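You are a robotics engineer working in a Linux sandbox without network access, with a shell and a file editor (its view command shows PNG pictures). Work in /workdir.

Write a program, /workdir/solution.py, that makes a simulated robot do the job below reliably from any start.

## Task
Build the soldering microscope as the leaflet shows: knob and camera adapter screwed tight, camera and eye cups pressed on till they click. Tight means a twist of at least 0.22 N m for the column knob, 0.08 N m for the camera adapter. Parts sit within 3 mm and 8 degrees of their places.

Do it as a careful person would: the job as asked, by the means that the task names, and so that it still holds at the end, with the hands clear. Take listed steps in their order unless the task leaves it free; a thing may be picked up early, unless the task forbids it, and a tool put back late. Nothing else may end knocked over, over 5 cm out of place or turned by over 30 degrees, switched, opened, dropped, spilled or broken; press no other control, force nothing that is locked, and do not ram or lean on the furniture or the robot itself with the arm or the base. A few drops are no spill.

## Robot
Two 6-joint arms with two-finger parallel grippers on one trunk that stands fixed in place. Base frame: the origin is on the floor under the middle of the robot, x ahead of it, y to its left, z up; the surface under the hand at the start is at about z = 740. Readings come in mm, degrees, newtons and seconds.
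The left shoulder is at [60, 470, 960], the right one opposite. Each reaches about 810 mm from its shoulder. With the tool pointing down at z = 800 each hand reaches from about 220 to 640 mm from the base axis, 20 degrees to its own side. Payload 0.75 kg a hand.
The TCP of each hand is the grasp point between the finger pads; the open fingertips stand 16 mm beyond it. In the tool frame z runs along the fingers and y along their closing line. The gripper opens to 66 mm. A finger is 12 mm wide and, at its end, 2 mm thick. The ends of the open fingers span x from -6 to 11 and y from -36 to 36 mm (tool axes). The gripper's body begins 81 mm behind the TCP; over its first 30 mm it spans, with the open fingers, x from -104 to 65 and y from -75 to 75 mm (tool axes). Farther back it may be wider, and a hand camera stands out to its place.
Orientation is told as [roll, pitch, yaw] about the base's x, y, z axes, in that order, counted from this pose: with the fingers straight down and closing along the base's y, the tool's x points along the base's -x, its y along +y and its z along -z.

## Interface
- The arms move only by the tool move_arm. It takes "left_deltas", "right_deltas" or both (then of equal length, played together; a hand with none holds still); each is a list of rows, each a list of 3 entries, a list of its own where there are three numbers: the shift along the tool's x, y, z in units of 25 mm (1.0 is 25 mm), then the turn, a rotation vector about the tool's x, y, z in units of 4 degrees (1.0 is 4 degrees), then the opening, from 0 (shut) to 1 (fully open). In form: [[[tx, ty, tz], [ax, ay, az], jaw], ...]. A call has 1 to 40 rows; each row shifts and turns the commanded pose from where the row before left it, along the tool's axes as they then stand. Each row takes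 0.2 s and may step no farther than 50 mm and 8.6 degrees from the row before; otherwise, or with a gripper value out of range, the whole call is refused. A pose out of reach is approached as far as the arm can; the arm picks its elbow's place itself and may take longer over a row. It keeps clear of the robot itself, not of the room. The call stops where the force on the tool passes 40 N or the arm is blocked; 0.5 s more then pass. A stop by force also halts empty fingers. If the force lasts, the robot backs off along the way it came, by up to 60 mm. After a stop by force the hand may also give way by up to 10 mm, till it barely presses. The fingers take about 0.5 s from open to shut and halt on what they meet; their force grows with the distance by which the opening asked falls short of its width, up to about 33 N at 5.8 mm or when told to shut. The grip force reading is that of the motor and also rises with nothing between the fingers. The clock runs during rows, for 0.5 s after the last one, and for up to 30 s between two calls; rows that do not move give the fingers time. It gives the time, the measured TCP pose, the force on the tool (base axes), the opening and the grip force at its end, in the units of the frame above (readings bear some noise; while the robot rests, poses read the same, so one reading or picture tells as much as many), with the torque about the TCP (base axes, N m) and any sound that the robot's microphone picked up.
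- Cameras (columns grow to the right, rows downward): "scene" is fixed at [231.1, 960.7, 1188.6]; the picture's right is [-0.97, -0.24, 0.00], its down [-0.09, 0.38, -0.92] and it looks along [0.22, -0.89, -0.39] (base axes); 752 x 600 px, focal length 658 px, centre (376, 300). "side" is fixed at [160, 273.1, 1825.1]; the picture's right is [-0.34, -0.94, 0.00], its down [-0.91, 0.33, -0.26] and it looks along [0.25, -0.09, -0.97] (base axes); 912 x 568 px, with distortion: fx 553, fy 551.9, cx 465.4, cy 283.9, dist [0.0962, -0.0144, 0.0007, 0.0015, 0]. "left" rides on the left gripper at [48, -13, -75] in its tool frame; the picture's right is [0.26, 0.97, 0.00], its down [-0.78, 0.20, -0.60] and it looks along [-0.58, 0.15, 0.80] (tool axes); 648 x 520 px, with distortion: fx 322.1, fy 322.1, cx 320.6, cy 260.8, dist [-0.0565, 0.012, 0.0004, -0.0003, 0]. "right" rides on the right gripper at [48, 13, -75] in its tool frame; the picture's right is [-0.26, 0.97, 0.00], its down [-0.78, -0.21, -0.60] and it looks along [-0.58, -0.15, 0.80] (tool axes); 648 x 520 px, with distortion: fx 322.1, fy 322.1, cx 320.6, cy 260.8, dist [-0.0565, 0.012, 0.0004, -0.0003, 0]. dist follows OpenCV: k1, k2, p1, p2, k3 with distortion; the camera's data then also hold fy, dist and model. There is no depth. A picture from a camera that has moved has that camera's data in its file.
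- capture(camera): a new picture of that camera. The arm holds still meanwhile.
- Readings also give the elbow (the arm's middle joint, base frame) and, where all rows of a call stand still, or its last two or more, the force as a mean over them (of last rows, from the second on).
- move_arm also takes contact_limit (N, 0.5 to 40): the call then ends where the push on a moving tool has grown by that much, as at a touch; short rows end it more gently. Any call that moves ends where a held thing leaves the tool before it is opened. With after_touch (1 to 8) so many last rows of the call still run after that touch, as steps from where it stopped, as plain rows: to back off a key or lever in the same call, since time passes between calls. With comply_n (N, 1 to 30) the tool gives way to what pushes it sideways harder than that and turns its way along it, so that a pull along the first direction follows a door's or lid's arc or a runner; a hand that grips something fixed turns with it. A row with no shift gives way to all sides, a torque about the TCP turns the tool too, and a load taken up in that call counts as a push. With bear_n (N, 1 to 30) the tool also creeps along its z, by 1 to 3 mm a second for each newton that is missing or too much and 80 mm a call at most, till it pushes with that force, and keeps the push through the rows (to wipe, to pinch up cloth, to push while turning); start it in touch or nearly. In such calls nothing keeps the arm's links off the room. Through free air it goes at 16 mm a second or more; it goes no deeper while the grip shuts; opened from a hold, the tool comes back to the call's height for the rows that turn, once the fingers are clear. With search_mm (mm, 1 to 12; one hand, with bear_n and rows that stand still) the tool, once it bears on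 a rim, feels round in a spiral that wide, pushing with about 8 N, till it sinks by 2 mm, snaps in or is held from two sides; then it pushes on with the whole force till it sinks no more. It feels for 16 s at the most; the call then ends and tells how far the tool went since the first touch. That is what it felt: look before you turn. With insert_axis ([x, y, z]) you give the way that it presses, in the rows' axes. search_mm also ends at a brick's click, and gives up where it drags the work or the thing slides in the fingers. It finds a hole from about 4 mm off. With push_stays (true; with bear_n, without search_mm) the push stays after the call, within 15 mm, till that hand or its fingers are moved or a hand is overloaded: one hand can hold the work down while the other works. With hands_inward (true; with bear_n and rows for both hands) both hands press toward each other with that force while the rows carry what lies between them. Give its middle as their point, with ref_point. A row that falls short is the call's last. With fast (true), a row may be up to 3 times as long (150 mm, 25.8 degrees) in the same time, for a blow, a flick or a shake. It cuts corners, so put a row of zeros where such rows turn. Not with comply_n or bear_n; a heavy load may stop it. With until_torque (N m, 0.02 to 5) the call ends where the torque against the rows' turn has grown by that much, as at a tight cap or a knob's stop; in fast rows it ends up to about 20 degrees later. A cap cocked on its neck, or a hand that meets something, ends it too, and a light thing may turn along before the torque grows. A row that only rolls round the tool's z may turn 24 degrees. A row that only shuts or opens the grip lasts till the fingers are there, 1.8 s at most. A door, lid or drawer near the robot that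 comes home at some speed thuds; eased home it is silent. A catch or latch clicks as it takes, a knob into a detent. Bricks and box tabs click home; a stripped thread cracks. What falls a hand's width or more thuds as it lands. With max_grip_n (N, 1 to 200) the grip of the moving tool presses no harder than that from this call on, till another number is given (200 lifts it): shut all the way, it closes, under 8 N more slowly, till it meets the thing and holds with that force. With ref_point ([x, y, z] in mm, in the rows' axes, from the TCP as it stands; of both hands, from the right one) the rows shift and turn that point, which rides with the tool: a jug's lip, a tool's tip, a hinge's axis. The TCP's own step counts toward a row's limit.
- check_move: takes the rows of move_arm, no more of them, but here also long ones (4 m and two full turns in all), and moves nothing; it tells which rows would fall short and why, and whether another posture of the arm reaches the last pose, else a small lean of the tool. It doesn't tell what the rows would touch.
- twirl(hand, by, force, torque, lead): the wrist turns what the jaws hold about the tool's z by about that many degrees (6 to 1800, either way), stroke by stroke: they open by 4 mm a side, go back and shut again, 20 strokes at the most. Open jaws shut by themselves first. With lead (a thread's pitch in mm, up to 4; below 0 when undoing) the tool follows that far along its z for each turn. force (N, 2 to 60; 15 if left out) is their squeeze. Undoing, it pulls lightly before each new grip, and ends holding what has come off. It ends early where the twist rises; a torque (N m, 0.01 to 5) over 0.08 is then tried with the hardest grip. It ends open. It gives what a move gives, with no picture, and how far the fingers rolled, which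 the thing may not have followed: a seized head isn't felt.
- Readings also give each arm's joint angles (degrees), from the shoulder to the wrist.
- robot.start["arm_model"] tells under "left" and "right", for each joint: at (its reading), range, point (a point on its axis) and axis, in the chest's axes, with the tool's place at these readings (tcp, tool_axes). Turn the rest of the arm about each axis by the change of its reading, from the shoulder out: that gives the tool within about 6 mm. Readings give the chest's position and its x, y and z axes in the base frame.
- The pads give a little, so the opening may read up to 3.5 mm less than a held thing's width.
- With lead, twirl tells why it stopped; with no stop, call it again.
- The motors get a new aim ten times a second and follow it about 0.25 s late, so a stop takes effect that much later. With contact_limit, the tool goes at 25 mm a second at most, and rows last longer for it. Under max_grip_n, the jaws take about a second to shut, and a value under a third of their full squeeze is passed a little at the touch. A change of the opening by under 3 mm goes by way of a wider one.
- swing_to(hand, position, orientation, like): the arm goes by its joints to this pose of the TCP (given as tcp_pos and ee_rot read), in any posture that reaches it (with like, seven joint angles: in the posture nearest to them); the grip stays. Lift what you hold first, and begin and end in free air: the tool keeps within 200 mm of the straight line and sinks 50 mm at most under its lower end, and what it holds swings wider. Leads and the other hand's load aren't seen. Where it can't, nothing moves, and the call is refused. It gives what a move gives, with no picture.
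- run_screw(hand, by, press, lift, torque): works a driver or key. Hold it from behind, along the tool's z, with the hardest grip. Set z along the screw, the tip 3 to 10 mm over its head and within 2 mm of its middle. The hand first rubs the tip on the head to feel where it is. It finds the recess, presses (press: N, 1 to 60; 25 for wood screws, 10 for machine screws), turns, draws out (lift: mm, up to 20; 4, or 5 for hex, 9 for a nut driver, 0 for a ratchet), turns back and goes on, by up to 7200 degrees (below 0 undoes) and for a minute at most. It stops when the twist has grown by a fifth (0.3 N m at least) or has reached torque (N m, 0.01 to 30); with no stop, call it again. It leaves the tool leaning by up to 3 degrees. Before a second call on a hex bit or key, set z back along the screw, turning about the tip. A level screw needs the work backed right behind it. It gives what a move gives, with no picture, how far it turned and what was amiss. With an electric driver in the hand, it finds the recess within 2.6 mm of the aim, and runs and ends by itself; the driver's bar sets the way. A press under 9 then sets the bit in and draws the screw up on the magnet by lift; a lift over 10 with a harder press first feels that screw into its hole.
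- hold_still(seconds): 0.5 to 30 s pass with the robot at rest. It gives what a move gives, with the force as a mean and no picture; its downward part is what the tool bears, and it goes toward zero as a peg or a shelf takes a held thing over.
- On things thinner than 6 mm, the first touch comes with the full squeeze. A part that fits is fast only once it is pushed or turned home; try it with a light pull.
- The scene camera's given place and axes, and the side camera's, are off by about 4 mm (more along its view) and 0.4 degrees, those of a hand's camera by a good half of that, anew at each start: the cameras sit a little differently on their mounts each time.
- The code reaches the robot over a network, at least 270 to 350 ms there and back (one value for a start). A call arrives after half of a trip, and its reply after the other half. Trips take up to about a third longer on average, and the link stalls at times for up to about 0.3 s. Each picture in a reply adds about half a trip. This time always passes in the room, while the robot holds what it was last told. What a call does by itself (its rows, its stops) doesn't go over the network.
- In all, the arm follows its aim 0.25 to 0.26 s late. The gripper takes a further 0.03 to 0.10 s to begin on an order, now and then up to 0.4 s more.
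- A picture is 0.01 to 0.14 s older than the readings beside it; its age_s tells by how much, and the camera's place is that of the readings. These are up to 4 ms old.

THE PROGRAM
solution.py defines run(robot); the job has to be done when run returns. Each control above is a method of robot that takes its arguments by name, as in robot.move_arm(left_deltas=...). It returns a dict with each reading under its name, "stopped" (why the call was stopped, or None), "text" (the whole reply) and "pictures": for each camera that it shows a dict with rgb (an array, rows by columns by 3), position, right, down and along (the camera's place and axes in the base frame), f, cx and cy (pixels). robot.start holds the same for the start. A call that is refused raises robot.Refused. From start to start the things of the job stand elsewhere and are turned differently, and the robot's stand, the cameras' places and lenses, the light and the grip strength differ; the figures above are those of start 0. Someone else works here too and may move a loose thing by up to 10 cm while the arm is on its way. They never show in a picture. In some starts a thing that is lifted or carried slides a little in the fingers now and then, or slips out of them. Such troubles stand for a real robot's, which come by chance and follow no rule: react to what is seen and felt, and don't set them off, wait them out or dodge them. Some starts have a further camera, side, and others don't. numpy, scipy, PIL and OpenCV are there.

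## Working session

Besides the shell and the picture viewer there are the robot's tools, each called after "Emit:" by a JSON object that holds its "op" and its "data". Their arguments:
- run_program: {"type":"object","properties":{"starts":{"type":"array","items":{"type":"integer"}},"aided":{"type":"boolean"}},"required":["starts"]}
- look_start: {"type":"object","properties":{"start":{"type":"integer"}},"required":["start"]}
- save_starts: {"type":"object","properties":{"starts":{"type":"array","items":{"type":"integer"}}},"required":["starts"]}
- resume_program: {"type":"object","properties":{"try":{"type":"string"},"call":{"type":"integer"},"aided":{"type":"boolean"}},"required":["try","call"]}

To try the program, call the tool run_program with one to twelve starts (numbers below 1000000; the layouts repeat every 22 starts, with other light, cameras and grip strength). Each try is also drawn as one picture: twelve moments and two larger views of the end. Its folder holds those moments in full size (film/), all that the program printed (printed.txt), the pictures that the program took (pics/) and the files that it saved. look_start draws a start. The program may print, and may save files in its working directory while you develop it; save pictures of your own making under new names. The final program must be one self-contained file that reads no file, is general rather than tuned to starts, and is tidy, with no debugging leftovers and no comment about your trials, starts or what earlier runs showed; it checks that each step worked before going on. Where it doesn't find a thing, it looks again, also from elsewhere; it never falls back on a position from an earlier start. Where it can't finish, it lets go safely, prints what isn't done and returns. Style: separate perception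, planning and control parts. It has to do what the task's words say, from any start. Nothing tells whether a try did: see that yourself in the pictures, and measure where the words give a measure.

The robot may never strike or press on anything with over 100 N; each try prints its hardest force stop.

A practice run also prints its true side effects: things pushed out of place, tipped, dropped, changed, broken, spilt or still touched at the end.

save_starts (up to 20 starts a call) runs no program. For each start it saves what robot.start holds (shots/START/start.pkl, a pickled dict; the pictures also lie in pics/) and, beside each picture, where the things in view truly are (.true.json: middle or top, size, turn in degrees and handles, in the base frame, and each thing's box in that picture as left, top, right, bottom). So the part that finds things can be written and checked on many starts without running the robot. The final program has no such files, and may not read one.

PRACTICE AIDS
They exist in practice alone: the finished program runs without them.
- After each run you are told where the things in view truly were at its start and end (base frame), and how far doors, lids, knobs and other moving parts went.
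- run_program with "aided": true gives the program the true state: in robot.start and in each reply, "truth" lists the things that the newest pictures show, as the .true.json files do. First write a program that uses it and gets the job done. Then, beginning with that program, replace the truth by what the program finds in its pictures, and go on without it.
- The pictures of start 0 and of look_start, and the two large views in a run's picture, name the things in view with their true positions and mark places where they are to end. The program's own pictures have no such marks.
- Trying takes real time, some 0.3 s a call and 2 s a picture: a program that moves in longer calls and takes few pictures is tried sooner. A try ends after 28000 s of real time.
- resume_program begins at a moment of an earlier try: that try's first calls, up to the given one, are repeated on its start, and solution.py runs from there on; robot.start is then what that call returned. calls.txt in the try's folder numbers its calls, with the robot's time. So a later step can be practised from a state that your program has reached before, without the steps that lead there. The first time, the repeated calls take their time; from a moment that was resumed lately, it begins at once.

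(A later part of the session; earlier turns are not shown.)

```bash
cd /workdir && awk '$1>=570' runs/029_start5/notes.txt | cut -c1-230
```

```text
570 left T(  1 -4  0)[233/260 bg 30/30 | 170/209 bg 322/431] ring:-4/0 focu:-2/0 head:-2/0 knob:131/0z965 (0.2 -0.1 -8.6) h -0.4 (0.4 -0.2 -0.1) F (5.3 7.7 0.2)  
570 DONE 12 prism head
570 == camera adapter right True 31.3 50.1
573 inspect T(  1 -5  0)[112/127 bg 315/337] eye cup [91 97] eyepiece [ 92 101] camera [89 95]
577 inspect T(  1 -5  0)[183/226 bg 42/42 | 111/128 bg 43/44]
578 in (0.7 0.0 0.4) 
579 shut 31.3 30.3
581 held T(  1 -6  0)[207/260 bg 0/0] (-0.5 -0.2 0.6 0.0 -0.0 -0.0)
584 above T(  1 -5  1)[209/260 bg 387/457] (2.7 -1.9 20.5) h 25.7 (-0.8 -0.2 0.1) F (-1.9 -3.4 -1.5)  
588 hover T(  1 -5  0)[197/258 bg 375/466 | 52/71 bg 289/416] (-1.3 0.7 7.8) h 13.0 (-1.0 1.2 -0.0) F (9.7 9.7 1.8)  
591 hover T(  1 -4  1)[197/260 bg 348/438 | 43/70 bg 296/419] (-0.7 0.1 3.5) h 8.7 (0.0 -0.0 -0.3) F (8.4 8.2 1.4)  
592 hop (-0.8 0.2 5.6) h 10.8 (0.3 -0.3 0.3) F (9.1 9.2 2.3)  
593 hop (0.5 -0.3 3.8) h 9.0 (-0.0 0.1 -0.2) F (9.6 8.6 1.6)  
595 look T(  1 -5  0)[196/260 bg 346/436 | 49/68 bg 287/420] (0.5 -0.1 3.9) h 9.1 (0.1 0.1 -0.2) F (9.6 8.6 1.6)  
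596 touch (0.6 0.3 -2.0) h 3.2 (0.0 -0.1 0.2) F (9.4 9.2 1.5)  
598 look T(  1 -5  0)[197/259 bg 322/434 | 44/65 bg 296/419] ring:-4/0 focu:-2/0 head:-2/0 knob:131/0z965 adap:112/0z1015 (0.1 -0.0 -2.0) h 3.2 (-0.2 -0.0 0.2) F (9.4 9.2 1.5)  
598 steady 58.0 (-0.0 -0.9 -0.3) (0.0 41.8 18.1)
603 in (0.5 -0.1 0.2) 
604 shut 58.0 58.3
604 range 10 -55 0.0
605 turn (1.6 -1.8 -1.9) h 3.3 (-0.1 0.1 -55.9) F (-4.7 -9.4 -3.0)  
606   back (-0.5 0.6 7.5) 
607   back (1.9 -1.0 -10.7) 
610 turn 121.8 65.8 30.4 (29.0 14.0 15.0) ring:-4/0 focu:-2/0 head:-3/2 knob:131/0z965 adap:-11/1z1015 (1.7 -2.7 -8.0) h -2.8 (-0.4 0.8 -55.9) F (-6.3 -12.6 0.1)  
612 turn 187.5 65.7 30.2 (15.0 -5.0 3.0)  (3.3 -2.6 -0.8) h 4.4 (-0.1 0.3 -55.9) F (-6.1 -11.3 0.0)  
614 turn 253.7 66.2 30.7 (25.0 -2.0 11.0)  (4.0 -3.2 -0.8) h 4.4 (0.3 -0.1 -55.9) F (-3.8 -9.6 -2.0)  
616 turn 319.2 65.6 30.4 (16.0 10.0 9.0)  (4.9 -3.4 -0.2) h 5.0 (0.4 0.0 -55.8) F (-3.2 -8.9 0.3)  
619 turn 385.1 65.8 30.6 (22.0 -8.0 7.0) ring:-4/0 focu:-1/0 head:-3/2 knob:131/0z965 adap:78/1z1014 (4.8 -2.8 -1.4) h 3.8 (0.0 0.0 -55.7) F (-4.8 -9.5 -1.2)  
621 turn 451.3 66.2 30.1 (26.0 -13.0 0.0)  (5.3 -3.4 -1.0) h 4.2 (0.2 0.1 -56.2) F (-6.2 -10.9 -0.5)  
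623 turn 517.8 66.5 30.4 (25.0 -4.0 9.0)  (4.9 -3.4 -2.3) h 2.9 (0.2 0.1 -56.3) F (-4.0 -9.3 -3.6)  
625 turn 583.3 65.5 30.4 (23.0 -7.0 12.0)  (5.3 -3.3 -1.5) h 3.7 (0.7 -0.0 -55.7) F (-3.4 -8.8 -0.7)  
628 turn 649.0 65.8 30.3 (27.0 3.0 10.0) ring:-4/0 focu:-1/0 head:-3/1 knob:131/0z965 adap:169/1z1013 (5.1 -3.0 -2.3) h 2.9 (-0.1 0.1 -55.8) F (-4.7 -10.5 -0.8)  
630 turn 715.3 66.3 30.2 (29.0 9.0 8.0)  (5.4 -3.8 -2.1) h 3.1 (0.3 0.3 -56.0) F (-3.6 -9.2 -2.2)  
632 turn 781.0 65.6 30.4 (27.0 -2.0 11.0)  (4.9 -3.3 -2.1) h 3.1 (0.2 0.2 -56.0) F (-4.7 -10.2 0.1)  
634 turn 847.3 66.3 30.6 (12.0 -2.0 9.0)  (4.9 -3.2 -2.4) h 2.8 (-0.1 0.6 -56.0) F (-5.2 -11.3 -3.1)  
637 turn 913.0 65.6 30.2 (25.0 6.0 10.0) ring:-4/0 focu:-1/0 head:-3/1 knob:131/0z965 adap:263/1z1013 (5.5 -3.5 -2.3) h 2.9 (0.4 0.1 -55.9) F (-3.2 -8.3 0.2)  
639 turn 979.1 66.2 30.4 (0.0 19.0 1.0)  (6.0 -3.0 -3.6) h 1.6 (0.4 -0.0 -56.2) F (4.1 5.1 3.8)  
641 turn 1044.7 65.6 30.0 (25.0 -1.0 17.0)  (5.6 -3.6 -2.9) h 2.3 (0.4 0.1 -55.8) F (-3.4 -9.1 -0.9)  
644 turn 1064.3 19.5 29.9 (3.0 -30.0 -22.0) ring:-4/0 focu:0/0 head:-3/1 knob:131/0z965 adap:113/1z1012 (2.3 -1.9 -2.6) h 2.6 (-0.1 -0.2 -9.3) F (-4.7 -4.1 -1.7) stopped in row 6 (right hand): the torque grew by the amount 
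647 turn 1066.4 2.1 30.2 (2.0 -25.0 -18.0) ring:-4/0 focu:0/0 head:-3/1 knob:131/0z965 adap:113/1z1012 (0.9 0.3 -3.0) h 2.2 (-0.1 -0.2 8.2) F (-8.7 -7.5 -2.9) stopped in row 4 (right hand): the torque grew by the amount 
650 turn 1068.1 1.7 29.6 (1.0 -37.0 -22.0) ring:-4/0 focu:0/0 head:-3/1 knob:131/0z965 adap:112/1z1012 (0.2 2.0 -2.5) h 2.7 (-0.0 -0.5 8.8) F (-7.8 -5.9 -2.0) stopped in row 4 (right hand): the torque grew by the amount 
656 left T(  0 -7  1)[180/232 bg 324/430] ring:-4/0 focu:0/0 head:-3/0 knob:131/0z965 adap:113/0z1012 (-0.7 -3.9 -4.5) h 0.7 (-1.0 0.3 -0.8) F (7.0 6.0 1.8)  
658 left T(  1 -5  0)[126/190 bg 427/542] ring:-4/0 focu:0/0 head:-3/0 knob:131/0z965 adap:113/0z1012 (-0.5 -0.1 -4.8) h 0.4 (0.2 0.4 1.3) F (9.4 6.2 0.9)  
658 DONE 13 camera adapter
658 == camera right True 44 59.8
661 inspect [213/260 bg 254/276] eye cup [42 50] eyepiece [11 11] eyepiece [25 25]
664 inspect [212/260 bg 238/262 | 212/260 bg 178/192]
665 in (1.4 -0.5 1.8) 
666 in (1.1 -0.0 1.3) 
667 in (-0.0 -0.2 0.1) 
668 shut 44 42.5
670 held [210/260 bg 200/206] (-0.0 0.2 -0.2 -0.1 0.2 0.2)
672 above [218/260 bg 132/172] (-3.5 1.4 21.2) h 27.0 (-1.7 -1.1 -0.1) F (-3.1 -5.8 -3.1)  
676 hover [217/260 bg 179/250 | 128/160 bg 431/599] (-0.2 -1.3 13.1) h 18.9 (-0.7 0.2 0.3) F (0.8 1.3 2.3)  
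679 hover [221/260 bg 241/275 | 99/137 bg 410/554] (-0.3 -0.5 2.3) h 8.1 (0.0 0.5 -0.3) F (-0.3 -1.0 0.9)  
680 hop (0.3 0.5 5.2) h 11.0 (0.2 -0.1 -0.1) F (0.9 1.0 2.5)  
682 look [225/260 bg 212/259 | 110/154 bg 431/584] (0.4 0.4 5.1) h 10.9 (0.0 -0.0 -0.0) F (0.9 1.0 2.5)  
683 touch (0.2 0.6 -1.6) h 4.2 (0.1 -0.1 0.1) F (3.2 2.4 3.0)  
685 look [219/260 bg 249/302 | 96/140 bg 415/551] ring:-4/0 focu:0/0 head:-3/0 knob:131/0z965 adap:113/0z1012 (0.4 0.9 -1.0) h 4.8 (0.3 -0.5 -0.0) F (3.2 2.4 3.0)  
686 press 0 (-0.1 0.1 -4.5) h 1.3 (0.0 -0.1 0.3) F (-1.0 -5.1 0.2)  
688 look [212/260 bg 217/254 | 108/144 bg 385/506] ring:-4/0 focu:0/0 head:-3/0 knob:131/0z965 adap:113/0z1012 (-0.0 0.0 -5.4) h 0.4 (0.1 -0.0 0.5) F (-1.0 -5.1 0.2)  
689 press 4 (0.3 0.1 -6.3) h -0.5 (-0.2 0.3 -0.3) F (-1.0 -2.2 4.3)  heard: snap
691 look [218/260 bg 191/227 | 100/141 bg 386/497] ring:-4/0 focu:0/0 head:-3/0 knob:131/0z965 adap:112/0z1012 (0.5 -0.1 -6.1) h -0.3 (-0.0 -0.2 0.1) F (-1.0 -2.2 4.3)  heard: snap
692 press 8 (-0.8 -1.1 -6.1) h -0.3 (-0.6 0.6 -0.1) F (1.5 0.2 7.5)  
694 look [207/260 bg 202/239 | 97/143 bg 379/486] ring:-4/0 focu:0/0 head:-4/0 knob:131/0z965 adap:112/0z1012 (0.4 -0.2 -6.1) h -0.3 (0.1 -0.4 0.1) F (1.5 0.2 7.5)  
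695 press 12 (-0.1 -1.2 -6.5) h -0.7 (-0.5 0.6 -0.5) F (1.7 0.5 14.6)  
697 look [212/260 bg 214/246 | 103/143 bg 388/498] ring:-4/0 focu:0/0 head:-4/0 knob:131/0z965 adap:112/1z1012 (0.5 -0.2 -6.1) h -0.3 (0.0 -0.4 -0.3) F (1.7 0.5 14.6)  
698 press 16 (-0.7 -2.1 -6.0) h -0.2 (-0.7 0.8 -0.5) F (2.9 4.9 22.8)  
700 look [204/260 bg 212/249 | 111/149 bg 385/491] ring:-4/0 focu:0/0 head:-4/1 knob:131/0z965 adap:111/1z1012 (-0.0 0.4 -6.0) h -0.2 (-0.1 -0.4 -0.2) F (2.9 4.9 22.8)  
701 press 20 (-2.7 -3.4 -5.9) h -0.1 (-0.7 1.6 -0.7) F (7.0 10.1 26.6)  
703 SLIP 0.43 0.78 (-1.2 0.0 0.3 -0.0 -3.2 0.0)
703 look [209/260 bg 231/254 | 121/160 bg 376/488] ring:-4/0 focu:0/0 head:-5/2 knob:131/0z965 adap:111/2z1013 (-1.3 -1.1 -5.6) h 0.2 (0.5 -0.8 -0.6) F (7.0 10.1 26.6)  
704 press 25 (-8.8 -7.5 -23.1) h -17.3 (-2.7 3.7 -1.2) F (1.4 1.4 26.6)  
706 look [64/260 bg 257/289 | 24/131 bg 373/477] ring:-3/0 focu:0/0 head:-6/3 knob:131/0z965 adap:109/3z1013 (-8.4 -6.8 -23.1) h -17.3 (-3.1 3.8 -0.6) F (1.4 1.4 26.6)  
707 SETBACK the camera slipped from the fingers
718 searched ['camera']
721 TIME UP
```

```bash
cd /workdir && cat src/b_models.py
```

```text
# ======================================================================================
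# Models: the kit, the robot's hand and the known world (mm; a part's z is its axis)
# ======================================================================================

MIRROR = (math.nan,) * 3
BLACK, WHITE, GREEN, WOOD = (62, 62, 68), (228, 228, 228), (79, 150, 127), (175, 169, 156)
BLUE, YELLOW, RED, BRASS = (50, 125, 215), (205, 160, 40), (200, 75, 65), (170, 140, 50)
BROWN, GLASS, NAVY, GREY = (100, 75, 50), (45, 47, 55), (55, 70, 130), (95, 95, 95)
TABLE_Z, MAT_X, MAT_Y, MAT_TOP = 740.0, (-163.0, 157.0), 400.0, 9.0
BENCH_X, BENCH_Y, BASE_X, BASE_Y = (-208.0, 590.0), 595.0, (-87.5, 131.3), 84.3
BASE_TOP, COLUMN_X, WASHER_PROPS = 27.2, 98.0, 7.0


def disc(r, z, colour, x=0.0):
    return tube(r, z, z + 0.05, colour, at=(x, 0, 0))


def drum(r, z0, z1, colour, bevels, **place):
    """A cylinder whose lower and upper rim are bevelled."""
    pieces = tube(r, z0 + bevels[0], z1 - bevels[1], colour, **place)
    for bevel, span in zip(bevels, ((z0, z0 + bevels[0] + 1), (z1 - bevels[1] - 1, z1))):
        pieces += tube(r - bevel, *span, colour, **place) if bevel else []
    return pieces


class Kind:
    """A kind of thing: its shape, the turn after which it looks alike, whether it fits upside down too, and where."""

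    def __init__(self, name, pieces, period=0.0, reversible=False, mouth=(0, 0, 0)):
        self.name, self.solid, self.period, self.reversible = name, Solid.of(pieces), period, reversible
        self.mouth, self.skin = np.array(mouth, float), self.solid.skin(5.0)
        self.middle = (self.skin.min(0) + self.skin.max(0)) / 2
        self.radius = float(np.linalg.norm(self.skin - self.middle, axis=1).max())
        a, b, c = self.solid.sizes.T
        volumes = np.where(self.solid.is_box, 4 * a * b, math.pi * (a * a - b * b)) * c
        self.centre, self.weight = volumes @ self.solid.frames[:, :3, 3] / volumes.sum(), 2e-5 * volumes.sum()

    @property
    def is_round(self):
        return self.period == 0

    def difference(self, a, b):
        """How far apart, at most, two poses put the points of the thing."""
        return np.linalg.norm(apply(a, self.skin) - apply(b, self.skin), axis=1).max()

    def rests(self):
        """The rotations in which the thing rests on a level surface, the upright one first."""
        points, downs = self.solid.skin(2.0) - self.centre, [-UP]
        hull = ConvexHull(points)
        points, facets = points[hull.vertices], hull.equations
        ring = np.array([rot_z(turn) @ rot_y(9) @ UP for turn in range(0, 360, 30)])
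        for facet in facets[np.argsort(-facets[:, 3])]:
            down = facet[:3]
            if (points @ swing(UP, down) @ ring.T).max(0).min() > -facet[3] + (-0.1 if self.is_round else 0.2):
                if self.is_round:
                    down = np.array([math.hypot(*down[:2]), 0, down[2]])
                down = -np.abs(down) if self.reversible else down
                if min(angle_between(down, other) for other in downs) > 35:
                    downs.append(down)
        return [np.eye(3)] + [swing(down, -UP) for down in downs[1:]]


def stand_pieces():
    outline, column = (BASE_X, (-BASE_Y, BASE_Y)), (COLUMN_X, 0, 0)
    pieces = slab(*outline, (MAT_TOP, 23), 17.6, BLACK) + slab(*outline, (23, BASE_TOP), 17.6, WHITE)
    pieces += box((-28.5, 28.5), (-50.5, 50.5), (BASE_TOP - 0.1, BASE_TOP + 0.02), BLACK)
    for side in (1, -1):
        pieces += tube(4, BASE_TOP, BASE_TOP + 14, MIRROR, at=(0, 69 * side, 0))
        pieces += tube(2.5, BASE_TOP, BASE_TOP + 8, MIRROR, at=(42, 34 * side, 0))
    pieces += tube(24, BASE_TOP, 33.7, BLACK, at=column) + tube(17, 33.7, 119.4, MIRROR, at=column)
    return pieces + tube(12, 119.4, 212, MIRROR, at=column) + tube(4, 212, 218.8, MIRROR, at=column)


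def focus_arm_pieces():
    pieces = tube(36.9, 0.3, 17.2, WHITE, 25.3) + tube(20.9, 0, 43.4, WHITE, 12.7, at=(COLUMN_X, 0, 0))
    pieces += box((44.6, 80.7), (-18.6, 18.6), (1.6, 38.4), WHITE) + box((28, 50), (-15.9, 15.9), (1.4, 16.7), WHITE)
    for roll in (90, -90):
        pieces += drum(17.8, 27.3, 43.9, BLACK, (0, 1.2), at=(63.1, 0, 20.7), turn=rot_x(roll))
    return pieces


def head_pieces():
    pieces = slab((-29, 29), (-51.9, 51.9), (8.7, 31.6), 10.2, WHITE) + tube(24.7, 0, 8.7, BLACK, 20.6)
    pieces += tube(11.2, 31.6, 36.8, MIRROR, at=(12, 0, 0)) + disc(7.9, 36.8, GLASS, 12)
    for side in (1, -1):
        pieces += tube(14.9, -8, 29.1, BLACK, 11.9, at=(-16.7, 33 * side, 31.6), turn=rot_y(-30))
    return pieces


MAT = Kind("mat", slab(MAT_X, (-MAT_Y, MAT_Y), (0, MAT_TOP), 8, BROWN, GREEN), period=360)
STAND = Kind("stand", stand_pieces(), period=360)
MAT_WITH_STAND = Kind("mat with stand", slab(MAT_X, (-MAT_Y, MAT_Y), (0, MAT_TOP), 8, BROWN, GREEN) + stand_pieces())
LEAFLET = Kind("leaflet", box((0, 4), (-212, 212), (0, 305), WHITE, turn=rot_y(30))
               + box((0, 180), (-212, 212), (-4, -1), WHITE), period=360)
PLATE = Kind("stage plate", box((-28, 28), (-50, 50), (0, 9), BLUE), period=180, reversible=True)
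CLIP = Kind("stage clip", tube(7, 0, 10, MIRROR, 3) + tube(7.9, 9.7, 15.3, MIRROR, top=GREY) + tube(6.9, 14, 16.3, MIRROR)
            + box((-46.1, -4), (-4.4, 4.4), (5.6, 6.4), MIRROR), period=360)
LAMP_HEAD = {"at": (3.2, 0, 50.4), "turn": rot_y(118.4)}
LAMP = Kind("spot lamp", tube(12.8, 0, 15.6, BLACK, 4.6) + tube(8.9, 15.6, 43.6, YELLOW)
            + drum(9.9, -15.6, 14.8, YELLOW, (2, 1), **LAMP_HEAD) + tube(8.5, 14.8, 14.85, MIRROR, **LAMP_HEAD), period=360)
RING_LIGHT = Kind("ring light", tube(42, 0.5, 15.4, BLACK, 23.9) + tube(19.9, 0, 23.6, BLACK, 12.7, at=(COLUMN_X, 0, 0))
                  + box((36, 83), (-13.7, 13.7), (0.5, 11.5), BLACK) + disc(5.1, 11.5, RED, 60.6),
                  period=360, mouth=(COLUMN_X, 0, 0))
LENS = Kind("guard lens", tube(22.7, 0, 10.1, BLACK) + tube(27.9, 10.1, 18.7, RED) + disc(20.9, 18.8, GLASS)
            + disc(9.3, 18.85, NAVY))
SLEEVE = Kind("spacer sleeve", tube(17.9, 0, 21.5, BRASS, 13), reversible=True)
FOCUS_ARM = Kind("focus arm", focus_arm_pieces(), period=360, mouth=(COLUMN_X, 0, 0))
WASHER = Kind("column washer", tube(18.8, 0, 3.5, BLACK, 13.1), reversible=True)
KNOB = Kind("column knob", tube(17.7, 0, 10.1, BLACK) + drum(19.8, 10.1, 23.9, BLACK, (0, 1.9)))
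ZOOM = Kind("zoom body", tube(24.4, 0, 32.3, BLACK) + tube(28.9, 32.3, 69.8, WHITE) + drum(19.8, 69.8, 78, MIRROR, (0, 1.2))
            + disc(14.8, 78, GLASS) + disc(6.7, 78.05, NAVY))
HEAD = Kind("prism head", head_pieces(), period=360)
ADAPTER = Kind("camera adapter", tube(15.5, 0, 6, MIRROR, 12) + drum(15.6, 6, 32.1, MIRROR, (0, 0.7)) + disc(12, 5.9, GLASS)
               + tube(11.5, 32.1, 37.9, BLACK) + disc(3.6, 37.9, NAVY))
CAMERA = Kind("camera", tube(16.9, 0, 7.5, BLACK, 12.2) + disc(12.2, 6.9, BLACK) + drum(22, 7, 33, BLUE, (1.5, 1.2))
              + sum((tube(22.04, z - 0.6, z + 0.6, BLACK, 21) for z in (20.2, 24.2, 28.2)), []))
EYEPIECE = Kind("eyepiece", tube(11.4, 0, 22, MIRROR) + tube(14.8, 22, 43.8, BLACK) + tube(14.85, 35.8, 38.2, YELLOW, 14)
                + drum(11.7, 43.8, 49.2, BLACK, (0, 1)) + disc(4.2, 49.2, NAVY))
CUP = Kind("eye cup", tube(17, 0, 12.9, BLACK, 12.2), reversible=True)
KIT = (PLATE, CLIP, CLIP, LAMP, LAMP, RING_LIGHT, LENS, SLEEVE, FOCUS_ARM, WASHER, KNOB, ZOOM, HEAD, ADAPTER,
       CAMERA, EYEPIECE, EYEPIECE, CUP, CUP)
TABLE = Solid.of(box((190, 1300), (-1200, 1200), (TABLE_Z - 40, TABLE_Z), WOOD))
TRUNK = Solid.of(box((-300, 195), (-610, 610), (760, 836), BLACK) + tube(60, 836, 990, BLACK, at=(60, 470, 0))
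                 + tube(60, 836, 990, BLACK, at=(60, -470, 0)))


def corners(x, y, z):
    return np.array(list(itertools.product(x, y, z)), float)


def hull_points(vertices, spacing):
    """Points spread over the convex hull of some vertices, the vertices included."""
    points = []
    for a, b, c in vertices[ConvexHull(vertices).simplices]:
        count = math.ceil(2 * max(norm(a - b), norm(b - c), norm(c - a)) / spacing)
        points += [a + (b - a) * i / count + (c - a) * j / count for i in range(count + 1) for j in range(count + 1 - i)]
    points = np.array(points)
    return np.r_[vertices, points[np.unique(np.round(points / spacing), axis=0, return_index=True)[1]]]


FULL_OPENING = 66.0
TIP_FRONT, TIP_BACK = np.array([8.38, 0.55, 17.5]), np.array([-1.59, 0.13, 16.46])
BACK_EDGE, FRONT_EDGE = np.array([-23.06, 5.91, -45.0]), np.array([16.91, 19.07, -25.0])
FINGER_HULLS = (
    np.array([TIP_FRONT, TIP_BACK, (8.4, 2, 15.5), (-1.6, 2, 15), (-25, 6, -50), (-25, 25, -50), (19, 5, -34),
              (19, 23, -34), (-22, 7, -58), (-22, 25, -58), (19, 7, -58), (19, 25, -58)]),
    np.array([(x, y, z) for y in (6, 26.5) for x, z in ((18, -34), (28, -43), (31, -49), (30, -56), (24, -62), (0, -58))]),
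    corners((-17, 24), (7, 33), (-98, -59)))
BODY_BOXES = (((-30, 31), (-75, 75), (-104, -96)), ((-28, 28), (-31, 31), (-145, -104)),
              ((-106, -28), (-23, 23), (-142, -97)), ((30, 66), (-24, 24), (-96, -72)))
FINGER_SKIN = np.concatenate([hull_points(h, s) for h, s in zip(FINGER_HULLS, (5.0, 10.0, 14.0))])
BODY_SKIN = np.concatenate([hull_points(corners(*spans), 16.0) for spans in BODY_BOXES])
FINGER_PLANES = [np.unique(ConvexHull(h).equations.round(5), axis=0) for h in FINGER_HULLS]
LINK_RADIUS = 38.0
WRIST_SKIN = np.array([rot_z(turn) @ (LINK_RADIUS, 0, z) for turn in range(0, 360, 45) for z in (-160, -185, -210)])


def both_fingers(points, opening):
    """Points of the finger on the +y side, given from its pad, for both fingers in the tool frame."""
    points = points + [0, opening / 2, 0]
    return np.r_[points, points * [1, -1, 1]]


def finger_blockers(tool, opening):
    """The fingers as convex bodies, each a set of planes in the base frame."""
    bodies = []
    for planes, side in itertools.product(FINGER_PLANES, (1, -1)):
        normals = (planes[:, :3] * [1, side, 1]) @ tool[:3, :3].T
        bodies.append(np.c_[normals, planes[:, 3] - planes[:, 1] * opening / 2 - normals @ tool[:3, 3]])
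    return bodies


def link_skin(joints, axes):
    """Points on the outside of the upper arm and the forearm, from the chains of many postures."""
    skins = []
    for first, shares in ((1, np.linspace(0.7, 1, 3)), (2, np.linspace(0.1, 1, 12))):
        a, b, across = joints[:, first, None], joints[:, first + 1, None], axes[:, first, None]
        under = np.cross(unit(b - a), across)
        skins += [a + (b - a) * shares[:, None] + LINK_RADIUS * (c * across + s * under)
                  for c, s in ((1, 0), (-1, 0), (0, 1), (0, -1), (0.7, 0.7), (-0.7, 0.7), (0.7, -0.7), (-0.7, -0.7))]
    return np.concatenate(skins, 1).astype(np.float32)


def arm_solid(hand, q, tool, opening):
    """An arm at the joint angles q with its hand at a pose; the first two pieces enclose the fingers."""
    _, elbow, wrist = chain(hand, q)[1][1:4]
    reach = opening / 2 + 33
    fingers = ((-25, 31), (-reach, reach), (-98, -30)), ((-14, 17), (10 - reach, reach - 10), (-30, 18))
    hand_ = [box(*spans, BLACK) for spans in fingers + BODY_BOXES]
    links = [tube(LINK_RADIUS, -LINK_RADIUS, norm(b - a) + past, BLACK, at=a, turn=swing(UP, b - a))
             for a, b, past in ((shoulder(hand), elbow, LINK_RADIUS), (elbow, wrist, LINK_RADIUS), (wrist, apply(tool, -140 * UP), 0))]
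    return Solid.union([Solid.of(sum(hand_, [])).placed(tool), Solid.of(sum(links, []))])


def nominal_mount(hand):
    """Pose of a hand's camera in the tool frame, by design."""
    s = SIDE[hand]
    u, _, vt = np.linalg.svd(np.array([[0.256 * s, 0.9667, 0], [-0.7757, 0.2053 * s, -0.5968],
                                       [-0.5769, 0.153 * s, 0.8024]]).T)
    return pose((47.7, -12.7 * s, -75.0), u @ vt)


def spread(shift, turn):
    """Covariance of a twist from the standard deviations of its shifts and turns."""
    return np.diag(np.r_[np.broadcast_to(shift, 3), np.broadcast_to(turn, 3)] ** 2.0 + 1e-8)


def moved_cov(cov, frame, point):
    """The covariance of a twist in a frame, as that of a twist about a point in base axes."""
    change = np.kron(np.eye(2), frame[:3, :3])
    change[:3, 3:] = np.radians(np.cross(frame[:3, :3].T, point - frame[:3, 3])).T
    return change @ cov @ change.T


def ground_height(x, y):
    """Height of the bench, the mat or the stand's base at places in the mat's frame."""
    on_mat = (x > MAT_X[0]) & (x < MAT_X[1]) & (np.abs(y) < MAT_Y)
    return np.where((x > BASE_X[0]) & (x < BASE_X[1]) & (np.abs(y) < BASE_Y), BASE_TOP, MAT_TOP * on_mat)


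class Thing:
    """A thing in the room; cov is that of a twist about its middle, None if its pose is certain."""

    def __init__(self, kind, where=None, cov=None):
        self.kind, self.pose, self.cov = kind, where, cov
        self.bearer, self.riders, self.shunned, self.is_caught = None, [], [], False

    @property
    def seated(self):
        return self.bearer is not None

    @property
    def stack(self):
        """The thing and all that bears it."""
        return [self] + (self.bearer.stack if self.seated else [])

    @property
    def solid(self):
        return self.kind.solid.placed(self.pose)

    @property
    def middle(self):
        return apply(self.pose, self.kind.middle)

    def move_to(self, where):
        for rider in self.riders:
            rider.move_to(where @ inverse(self.pose) @ rider.pose)
        self.pose = where

    def nudge(self, twist):
        self.move_to(shifted(turned_about(self.pose, self.middle, rot_vec(twist[3:])), twist[:3]))

    def seat_on(self, bearer):
        self.bearer = bearer
        bearer.riders.append(self)


def is_level(thing, mat):
    """Whether a thing stands upright or upside down, all of it on one level."""
    x, y, _ = apply(inverse(mat) @ thing.pose, thing.kind.skin).T
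    return abs(thing.pose[2, 2]) > 0.999 and np.ptp(ground_height(x, y)) == 0


class World:
    """What is known about the table and the things on it."""

    def __init__(self):
        self.mat, self.stand, self.leaflet = Thing(MAT), Thing(STAND), Thing(LEAFLET)
        self.parts = [Thing(kind) for kind in KIT]
        self.clutter, self.fixtures = [], None

    def things(self):
        return [t for t in [self.mat, self.stand, self.leaflet] + self.parts if t.pose is not None]

    def seated(self):
        return [t for t in self.parts if t.seated]

    def loose(self):
        return [t for t in self.parts if t.pose is not None and not t.seated and not t.is_caught]

    def solids(self, without=()):
        return [TABLE, TRUNK] + [t.solid for t in self.things() if t not in without]

    def obstacles(self, without=()):
        return Solid.union(self.solids(without) + self.clutter)

    def loosen(self, thing, shift=2.0):
        """Lets a loose thing's pose be fitted anew, as far as what it rests on allows."""
        level = is_level(thing, self.mat.pose)
        thing.cov = spread((shift, shift, 0.3), (0.3, 0.3, 1.5 * shift)) if level else spread((shift, shift, 0.7 * shift), 1.5 * shift)

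    def steady(self, shaken):
        """Lets the stand and the seated parts be fitted anew; after a touch they may have slid or turned."""
        self.stand.cov = spread((1, 1, 0), (0, 0, 0.5)) if shaken else None
        for thing in self.seated():
            play = spread(0.3, (0.2, 0.2, 2.0 if shaken else 0.4))
            thing.cov = moved_cov(play, thing.pose @ pose(thing.kind.mouth), thing.middle)

    def map_fixtures(self):
        fixtures = self.obstacles([self.stand, *self.parts])
        self.fixtures = Field((130, -860, TABLE_Z - 8), (850, 760, TABLE_Z + 540), 4.0).plus(fixtures)

    def field(self, without=(), further=()):
        solids = [t.solid for t in [self.stand, *self.parts] if t.pose is not None and t not in without]
        return self.fixtures.plus(Solid.union(solids + list(further)))
```

```bash
cd /workdir && awk '$1>=448 && $1<=640' runs/029_start8/notes.txt | cut -c1-210
```

```text
448 surveyed ['camera']
448 SETBACK no camera has been found
448 GAVE UP the camera could not be fitted
448 == eyepiece right True 29.7 49.5
450 inspect T( -0 -1  1)[89/107 bg 495/556] stage clip [71 94] eye cup [24 34] ring light [111 137]
454 inspect T( -0 -1  1)[123/164 bg 151/153 | 89/106 bg 288/290]
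455 in (1.0 0.4 -1.1) 
456 shut 29.7 28.3
458 held T( -1 -1 -1)[117/146 bg 218/221] (-0.6 -0.2 -0.2 0.3 -0.5 0.2)
460 above T( -1 -1 -0)[110/144 bg 137/361] (-1.5 0.2 33.0) h 55.0 (-0.0 -0.3 -1.2) F (0.9 -0.7 2.3)  
465 hover T( -1 -2  1)[105/135 bg 112/330 | 62/63 bg 408/720] (-1.0 3.5 17.6) h 39.6 (-1.1 -0.7 -1.2) F (-0.7 0.5 1.7)  
468 hover T( -1 -1 -0)[104/144 bg 101/330 | 61/62 bg 429/733] (-1.1 0.7 3.4) h 25.4 (0.7 0.5 -0.2) F (0.2 0.1 1.8)  
469 try (0.0 -0.0) (1.0 -0.2 -5.1) h 16.9 (-0.1 -0.1 -0.1) F (-1.9 0.6 2.6)  
471 look T( -0 -1 -0)[104/147 bg 106/322 | 54/54 bg 428/724] (-1.2 2.8 -3.2) h 18.8 (-2.3 -0.1 -3.7) F (-1.9 0.6 2.6)  
472 slid (8.6 -3.3 -10.1) h 11.9 (-0.6 -1.5 -0.3) F (-3.9 1.5 11.7)  
475 stuck T( -0 -1 -0)[98/138 bg 119/333 | 33/33 bg 409/723] (-1.6 -1.3 -10.9) h 11.1 (-0.5 1.4 -2.7) F (4.7 4.7 -1.2)  
476 slid (-0.5 0.1 -22.2) h -0.2 (-0.3 0.1 -0.3) F (-0.4 -1.6 0.6)  
481 left T( 91166210)[34/160 bg 140/467 | 11/133 bg 427/730] focu:6/1 head:48/1 adap:146/1z965 (0.5 0.6 -22.3) h -0.3 (-0.0 0.2 -0.2) F (1.4 -0.7 -3.4)  
484 left T( 91166210)[34/180 bg 415/779 | 10/213 bg 423/732] focu:6/1 head:48/1 adap:146/1z965 (0.4 0.6 -21.6) h 0.4 (-0.3 0.1 0.5) F (-4.4 1.2 -0.6)  
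487 left T( 91165209)[41/121 bg 293/584 | 9/193 bg 447/738] focu:6/1 head:48/1 adap:146/1z965 (-0.2 -0.1 -21.8) h 0.2 (0.2 -0.2 0.4) F (0.1 0.9 2.6)  
487 SETBACK the eyepiece is not in its place
497 searched ['camera', 'eyepiece']
555 surveyed ['camera']
555 == eyepiece right True 29.7 98.0
557 inspect T(  0 -2 -1)[153/195 bg 29/29] spacer sleeve [0 0] column knob [0 0] guard lens [0 0]
560 inspect T(  0 -2 -1)[194/260 bg 0/0 | 151/194 bg 29/29]
561 in (0.0 0.6 -0.9) 
562 shut 29.7 28.3
564 held T( -0 -1 -0)[206/260 bg 0/0] (0.3 -0.1 -0.5 -0.0 -0.1 0.1)
566 above T( -0 -1  1)[229/260 bg 187/423] (0.4 -0.2 26.9) h 48.9 (-1.1 0.3 1.1) F (0.8 -1.3 2.2)  
570 hover T( -1 -1  0)[219/260 bg 163/406 | 128/146 bg 455/831] (0.3 -1.2 16.2) h 38.2 (-0.1 -0.7 -0.5) F (-3.8 -1.1 1.9)  
573 hover T( -0 -2  1)[218/260 bg 160/391 | 138/150 bg 424/813] (-1.0 0.7 3.7) h 25.7 (0.0 0.1 -0.0) F (-3.6 -0.8 2.2)  
574 try (0.0 -0.0) (-0.1 0.2 -4.6) h 17.4 (-0.0 -0.2 0.1) F (-4.5 -0.6 1.5)  
576 look T( -0 -1  0)[225/260 bg 161/384 | 131/142 bg 434/807] (0.1 0.3 -4.1) h 17.9 (0.3 -0.1 0.1) F (-4.5 -0.6 1.5)  
577 slid (0.3 0.9 -21.7) h 0.3 (-0.2 -0.1 -0.2) F (-4.0 -0.5 1.5)  
582 left T( 22145209)[43/247 bg 394/625 | 27/148 bg 430/798] focu:6/1 head:48/1 adap:146/1z965 (0.4 -0.7 -22.0) h 0.0 (1.1 -0.1 1.1) F (-4.5 1.9 2.5)  
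585 left T( 22146209)[31/196 bg 473/780 | 26/170 bg 432/793] focu:6/1 head:48/1 adap:146/1z965 (-0.1 0.2 -22.0) h 0.0 (0.0 -0.1 -0.0) F (1.1 -1.0 -3.4)  
589 left T( 22146209)[24/182 bg 270/632 | 36/169 bg 446/800] focu:6/1 head:48/1 adap:146/1z965 (-0.2 -0.7 -22.7) h -0.7 (0.2 -0.2 -0.2) F (-1.1 -3.4 2.0)  
589 SETBACK the eyepiece is not in its place
598 searched ['camera']
598 == eyepiece right True 29.7 90.0
600 inspect T( -0 -2 -1)[153/189 bg 508/579] guard lens [175 186] eyepiece [47 63] column washer [0 0]
603 inspect T( -0 -2 -1)[188/260 bg 47/47 | 159/188 bg 281/329]
604 in (-0.4 0.5 0.1) 
605 shut 29.7 28.4
607 held T( -0 -1 -0)[193/260 bg 107/107] (-0.6 -0.5 -0.8 0.0 -0.3 0.6)
609 above T(  0 -1  1)[227/260 bg 182/358] (-0.2 0.2 30.2) h 52.2 (-0.4 0.6 -0.1) F (-4.1 0.6 0.2)  
614 hover T(  0 -1  0)[215/260 bg 171/363 | 117/123 bg 348/698] (0.6 -0.2 13.4) h 35.4 (-0.7 -0.2 0.0) F (-4.8 1.1 1.3)  
617 hover T( -0 -1  1)[217/260 bg 170/371 | 154/164 bg 340/696] (1.3 0.2 4.1) h 26.1 (0.2 -0.0 -0.1) F (-4.4 -0.1 1.4)  
618 try (0.0 -0.0) (-0.4 -0.1 -5.1) h 16.9 (-0.0 0.4 0.0) F (-3.8 -0.6 1.6)  
620 look T( -1 -1  0)[228/260 bg 170/359 | 167/174 bg 342/694] (-0.5 0.1 -5.0) h 17.0 (-0.1 0.2 0.0) F (-3.8 -0.6 1.6)  
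621 slid (0.8 0.1 -21.6) h 0.4 (-0.0 0.1 -0.1) F (-3.8 -1.2 1.3)  
622 pressed (-0.8 -0.6 -29.3) h -7.3 (-0.8 0.3 0.1) F (-5.5 0.4 3.1)  
627 left T( 90167209)[45/215 bg 379/643 | 25/210 bg 313/694] focu:7/1 head:48/1 adap:147/1z965 (-0.0 -0.3 -21.7) h 0.3 (0.1 0.1 0.3) F (-5.5 0.7 2.1)  heard: thud
630 left T( 90167209)[24/186 bg 395/773 | 33/243 bg 314/689] focu:7/1 head:48/1 adap:147/1z965 (0.3 -0.1 -21.6) h 0.4 (-0.0 0.2 0.3) F (0.0 -1.4 -2.1)  
633 left T( 90167209)[29/100 bg 227/563 | 32/196 bg 372/707] focu:7/1 head:48/1 adap:147/1z965 (0.2 0.9 -21.9) h 0.1 (-0.5 -0.2 -0.1) F (0.2 -0.5 -2.4)  
633 SETBACK the eyepiece is not in its place
633 GAVE UP the eyepiece could not be fitted
```

```bash
cd /workdir && awk '$1>=280' runs/029_start9/notes.txt | cut -c1-210
```

```text
281 look [205/260 bg 363/454 | 124/162 bg 386/500] focu:3/1 head:-1/3 adap:85/3z966 (0.3 0.3 -5.6) h 0.2 (-0.3 -0.4 0.2) F (5.4 4.9 12.6)  
282 press 16 (-0.3 -3.9 -5.3) h 0.5 (0.0 0.9 -0.3) F (6.9 4.9 18.7)  
284 SLIP 0.45 0.74 (-0.2 -0.0 -0.2 0.7 -1.7 -0.3)
284 look [204/260 bg 376/458 | 133/166 bg 388/503] focu:5/1 head:-2/4 adap:85/4z966 (-0.0 0.5 -5.6) h 0.2 (-0.4 -0.6 0.2) F (6.9 4.9 18.7)  
285 press 20 (-2.1 -3.5 -6.4) h -0.6 (-0.4 0.9 0.5) F (6.7 6.9 22.9)  
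287 look [204/260 bg 360/451 | 126/168 bg 403/514] focu:7/1 head:0/4 adap:86/4z966 (-0.1 0.5 -5.7) h 0.1 (-0.5 -0.5 -0.8) F (6.7 6.9 22.9)  
288 press 25 (-15.5 -17.3 -45.4) h -39.6 (-5.7 5.7 1.0) F (-3.6 -4.0 11.4)  
290 SETBACK the camera has slipped from the fingers
302 searched ['camera']
360 surveyed ['camera']
360 SETBACK no camera has been found
418 surveyed ['camera']
418 SETBACK no camera has been found
418 GAVE UP the camera could not be fitted
418 == eyepiece right True 29.7 49.6
420 inspect T(  1 -1  0)[98/137 bg 303/337] eye cup [57 68] column washer [26 35] spacer sleeve [104 110]
423 inspect T(  3-89  9)[16/236 bg 16/26 | 104/139 bg 116/124]
423 SETBACK the eyepiece is not where it was
431 searched ['camera']
431 == eyepiece right True 29.7 33.8
433 inspect T(  1 -1  0)[144/185 bg 347/368] stage clip [48 66] stage plate [75 76] spot lamp [0 0]
436 inspect T(  1 -1  0)[197/245 bg 115/120 | 143/185 bg 223/225]
437 in (1.0 -0.3 -1.4) 
438 in (-0.6 0.1 0.1) 
439 shut 29.7 28.5
441 held T(  0 -1 -1)[190/260 bg 82/82] (-0.1 0.1 -0.3 -0.1 -0.3 0.0)
443 above T(  0 -2 -0)[188/260 bg 387/645] (-1.9 -1.9 31.4) h 53.4 (0.3 0.1 -0.5) F (1.2 1.7 0.9)  
448 hover T(  0 -2  1)[184/260 bg 399/660 | 126/144 bg 461/753] (-0.0 -1.4 18.2) h 40.2 (-1.2 -0.5 -2.0) F (-2.3 -0.6 1.0)  
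451 hover T(  1 -1  1)[185/260 bg 438/697 | 148/167 bg 452/752] (0.3 1.3 4.9) h 26.9 (-0.4 -0.1 -1.9) F (0.0 0.0 1.8)  
452 try (0.0 -0.0) (1.3 1.9 -1.1) h 20.9 (0.3 -0.5 -0.2) F (-2.2 -0.1 5.7)  
453 try (0.0 0.0) (0.8 -0.2 -1.2) h 20.8 (0.2 -0.4 0.0) F (-3.4 -1.0 4.3)  
455 look T(  1 -2  1)[171/260 bg 525/724 | 153/171 bg 568/748] (-2.9 1.2 0.7) h 22.7 (-0.9 -1.1 -3.9) F (-3.4 -1.0 4.3)  
456 try (-0.1 0.0) (0.6 -0.8 -3.6) h 18.4 (-0.0 -0.1 -0.1) F (-1.4 0.6 1.4)  
458 look T(  0 -1  0)[183/260 bg 588/740 | 127/150 bg 565/743] (-0.2 -0.3 -3.3) h 18.7 (-0.1 0.5 -0.7) F (-1.4 0.6 1.4)  
459 slid (0.6 -0.8 -19.6) h 2.4 (0.2 0.1 0.1) F (-0.1 0.9 2.5)  
460 pressed (1.2 -0.6 -21.4) h 0.6 (-0.1 -0.0 -0.1) F (-6.8 -6.5 4.0)  
461 pressed (1.0 -0.1 -21.6) h 0.4 (0.1 0.1 -0.0) F (-5.1 -1.1 7.0)  
466 left T(  0 -2  1)[158/187 bg 633/828 | 161/181 bg 564/738] focu:8/1 head:10/1 adap:99/1z965 (-0.5 0.3 -21.1) h 0.9 (0.4 0.3 -1.1) F (3.5 5.7 0.0)  
466 DONE 15 eyepiece
466 == eyepiece right True 29.7 87.9
470 inspect T(  2 -1 -0)[121/151 bg 414/452] column washer [102 125] column knob [24 24] eye cup [ 98 109]
473 inspect T(  2 -1 -1)[175/228 bg 0/0 | 121/154 bg 190/194]
474 in (1.5 0.1 -0.5) 
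475 shut 29.7 28.9
477 held T(  1 -2 -2)[209/230 bg 0/0] (-0.4 -0.2 0.2 0.1 -1.2 -0.2)
480 above T( -0 -1  1)[209/222 bg 295/400] (-2.3 -1.1 28.9) h 50.9 (-0.9 -0.8 -0.1) F (0.3 0.1 1.3)  
484 hover T(  0 -1 -0)[182/221 bg 357/412 | 61/69 bg 536/732] (-0.1 -0.4 15.4) h 37.4 (-0.1 0.6 0.4) F (-1.9 -6.1 1.2)  
487 hover T(  0 -1 -0)[187/225 bg 324/400 | 57/70 bg 513/677] (-0.2 -0.7 3.0) h 25.0 (-0.7 -0.5 0.0) F (-2.1 -7.1 0.2)  
488 try (0.0 -0.0) (0.1 0.0 -5.3) h 16.7 (-0.0 0.1 0.2) F (-2.3 -8.7 0.9)  
490 look T( -0 -1 -0)[172/185 bg 288/346 | 39/40 bg 489/646] (-0.4 0.6 -5.8) h 16.2 (0.9 0.6 0.2) F (-2.3 -8.7 0.9)  
491 slid (-0.3 0.8 -21.3) h 0.7 (0.1 0.1 -0.1) F (-3.4 -8.8 0.4)  
492 pressed (0.5 1.6 -21.9) h 0.1 (0.4 -0.3 0.3) F (-6.1 -5.7 8.0)  
497 left T(  0 -1  1)[153/193 bg 255/331 | 136/157 bg 503/673] focu:8/1 head:10/1 adap:99/1z965 (-0.1 0.3 -21.0) h 1.0 (0.2 -0.2 0.6) F (-1.3 -9.0 1.1)  
497 DONE 16 eyepiece
497 == eye cup right True 34 42.1
500 inspect [106/122 bg 49/75] eye cup [0 0] spacer sleeve [0 0] column washer [0 0]
503 inspect [172/177 bg 45/48 | 119/136 bg 49/75]
504 in (-0.4 0.8 0.6) 
505 shut 34 31.3
507 held [150/159 bg 18/28] (0.2 -0.2 -0.1 1.0 1.0 0.8)
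509 above [113/128 bg 417/511] (-3.2 -0.9 23.0) h 28.4 (-1.3 -0.1 0.0) F (0.6 0.0 2.2)  
513 hover [118/133 bg 420/516 | 93/99 bg 379/530] (-0.4 -0.7 15.7) h 21.1 (-0.9 -0.5 0.3) F (0.0 0.1 2.3)  
516 hover [110/126 bg 456/551 | 76/81 bg 367/523] (-0.8 -0.4 3.5) h 8.9 (-0.3 -0.2 0.2) F (-1.1 -0.3 1.8)  
517 hop (-0.5 -0.4 3.4) h 8.8 (-0.0 0.2 0.0) F (-0.1 0.6 2.4)  
518 hop (-0.0 0.4 3.9) h 9.3 (0.1 -0.1 -0.2) F (0.0 0.6 2.5)  
520 look [113/127 bg 448/546 | 75/79 bg 362/518] (0.1 0.0 4.0) h 9.4 (-0.3 -0.2 -0.2) F (0.0 0.6 2.5)  
521 touch (-1.3 -0.6 -1.8) h 3.6 (-0.1 0.2 0.1) F (-2.5 -1.5 1.3)  
523 look [94/105 bg 463/588 | 55/62 bg 336/491] focu:8/1 head:10/1 adap:99/1z965 (-0.4 -0.4 -2.6) h 2.8 (0.3 1.1 0.2) F (-2.5 -1.5 1.3)  
524 press 0 (0.4 0.2 -4.1) h 1.3 (0.0 -0.1 0.2) F (5.0 5.2 0.1)  
526 look [106/131 bg 467/591 | 56/62 bg 340/497] focu:8/1 head:10/1 adap:99/1z965 (-0.2 0.3 -3.6) h 1.8 (0.0 0.0 -0.1) F (5.0 5.2 0.1)  
527 press 4 (0.9 -0.0 -4.8) h 0.6 (-0.1 -0.1 0.3) F (-8.4 -5.2 4.7)  heard: snap
529 look [96/111 bg 461/587 | 56/64 bg 349/504] focu:8/1 head:10/1 adap:99/1z965 (0.1 0.1 -4.3) h 1.1 (-0.4 -0.2 -0.1) F (-8.4 -5.2 4.7)  heard: snap
530 press 8 (0.6 0.3 -4.9) h 0.5 (0.0 -0.2 0.4) F (-10.4 -5.8 9.6)  
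532 look [98/112 bg 461/583 | 54/62 bg 358/509] focu:8/1 head:11/1 adap:100/1z965 (0.1 0.0 -4.4) h 1.0 (-0.3 -0.4 0.1) F (-10.4 -5.8 9.6)  
533 press 12 (0.8 0.5 -4.9) h 0.5 (-0.1 -0.1 0.3) F (-10.1 -2.6 16.6)  
535 look [95/113 bg 461/585 | 55/62 bg 351/507] focu:7/1 head:11/1 adap:100/1z965 (0.1 0.1 -4.4) h 1.0 (-0.3 -0.1 -0.2) F (-10.1 -2.6 16.6)  
536 press 16 (1.2 0.3 -5.0) h 0.4 (-0.2 -0.1 0.1) F (-17.2 -8.2 19.5)  
538 look [98/112 bg 453/577 | 53/62 bg 354/504] focu:7/1 head:12/1 adap:101/1z965 (0.0 0.1 -4.4) h 1.0 (-0.4 0.2 -0.4) F (-17.2 -8.2 19.5)  
539 press 20 (0.7 -0.3 -5.0) h 0.4 (-0.3 -0.3 0.2) F (-15.0 -5.3 25.3)  
541 look [96/107 bg 454/582 | 50/61 bg 362/503] focu:7/1 head:13/1 adap:102/1z964 (0.1 -0.0 -4.6) h 0.8 (-0.2 -0.4 -0.5) F (-15.0 -5.3 25.3)  
542 press 25 (2.2 -2.3 -5.9) h -0.5 (-0.8 -0.9 0.9) F (-21.6 -12.1 26.8)  
544 look [95/117 bg 453/593 | 55/62 bg 362/496] focu:7/1 head:16/1 adap:105/1z964 (0.1 0.1 -4.6) h 0.8 (-0.3 -0.7 -1.8) F (-21.6 -12.1 26.8)  
545 press 30 (8.1 -59.1 -61.4) h -56.0 (-7.4 0.9 -2.6) F (3.4 -2.3 6.4)  
547 look [24/161 bg 188/464 | 17/53 bg 133/440] focu:5/1 head:23/58 adap:120/58z964 (8.1 -59.1 -61.4) h -56.0 (-7.4 0.9 -2.6) F (3.4 -2.3 6.4)  
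547 SETBACK the eye cup does not click
551 SLIP 0.35 0.64 (-3.5 -1.3 -7.0 4.0 13.2 2.7)
551 SETBACK there is no room to put the eye cup down
554 SETBACK there is no room to put the eye cup down
554 GAVE UP the eye cup could not be fitted
557 CRASH Traceback (most recent call last):
  File "/workdir/dev/drv.py", line 19, in chain_
    try: b.do(step); checkpoint(b,f'{i}done'); note('DONE',i,step.kind.name)
         ~~~~^^^^^^
  File "/workdir/src/k_job.py", line 91, in do
    raise Setback(f"the {step.kind.name} could not be fitted")
load.Setback: the eye cup could not be fitted
During handling of the above exception, another exception occurred:
Traceback (most recent call last):
  File "/workdir/dev/drv.py", line 23, in chain_
    b.free_hands(step)
    ~~~~~~~~~~~~^^^^^^
  File "/workdir/src/k_job.py", line 64, in free_hands
    handler.set_down(arm, self.shop.planner(arm.held).put_away(arm.hand, arm.hold.place, handler.moves[arm.hand].opening))
                          ~~~~~~~~~~~~~~~~~~~~~~~~~~~~~~~~~~~~^^^^^^^^^^^^^^^^^^^^^^^^^^^^^^^^^^^^^^^^^^^^^^^^^^^^^^^^^^^
  File "/workdir/src/f_grasps.py", line 366, in put_away
    raise Setback(f"there is no room to put the {self.kind.name} down")
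load.Setback: there is no room to put the eye cup down
```

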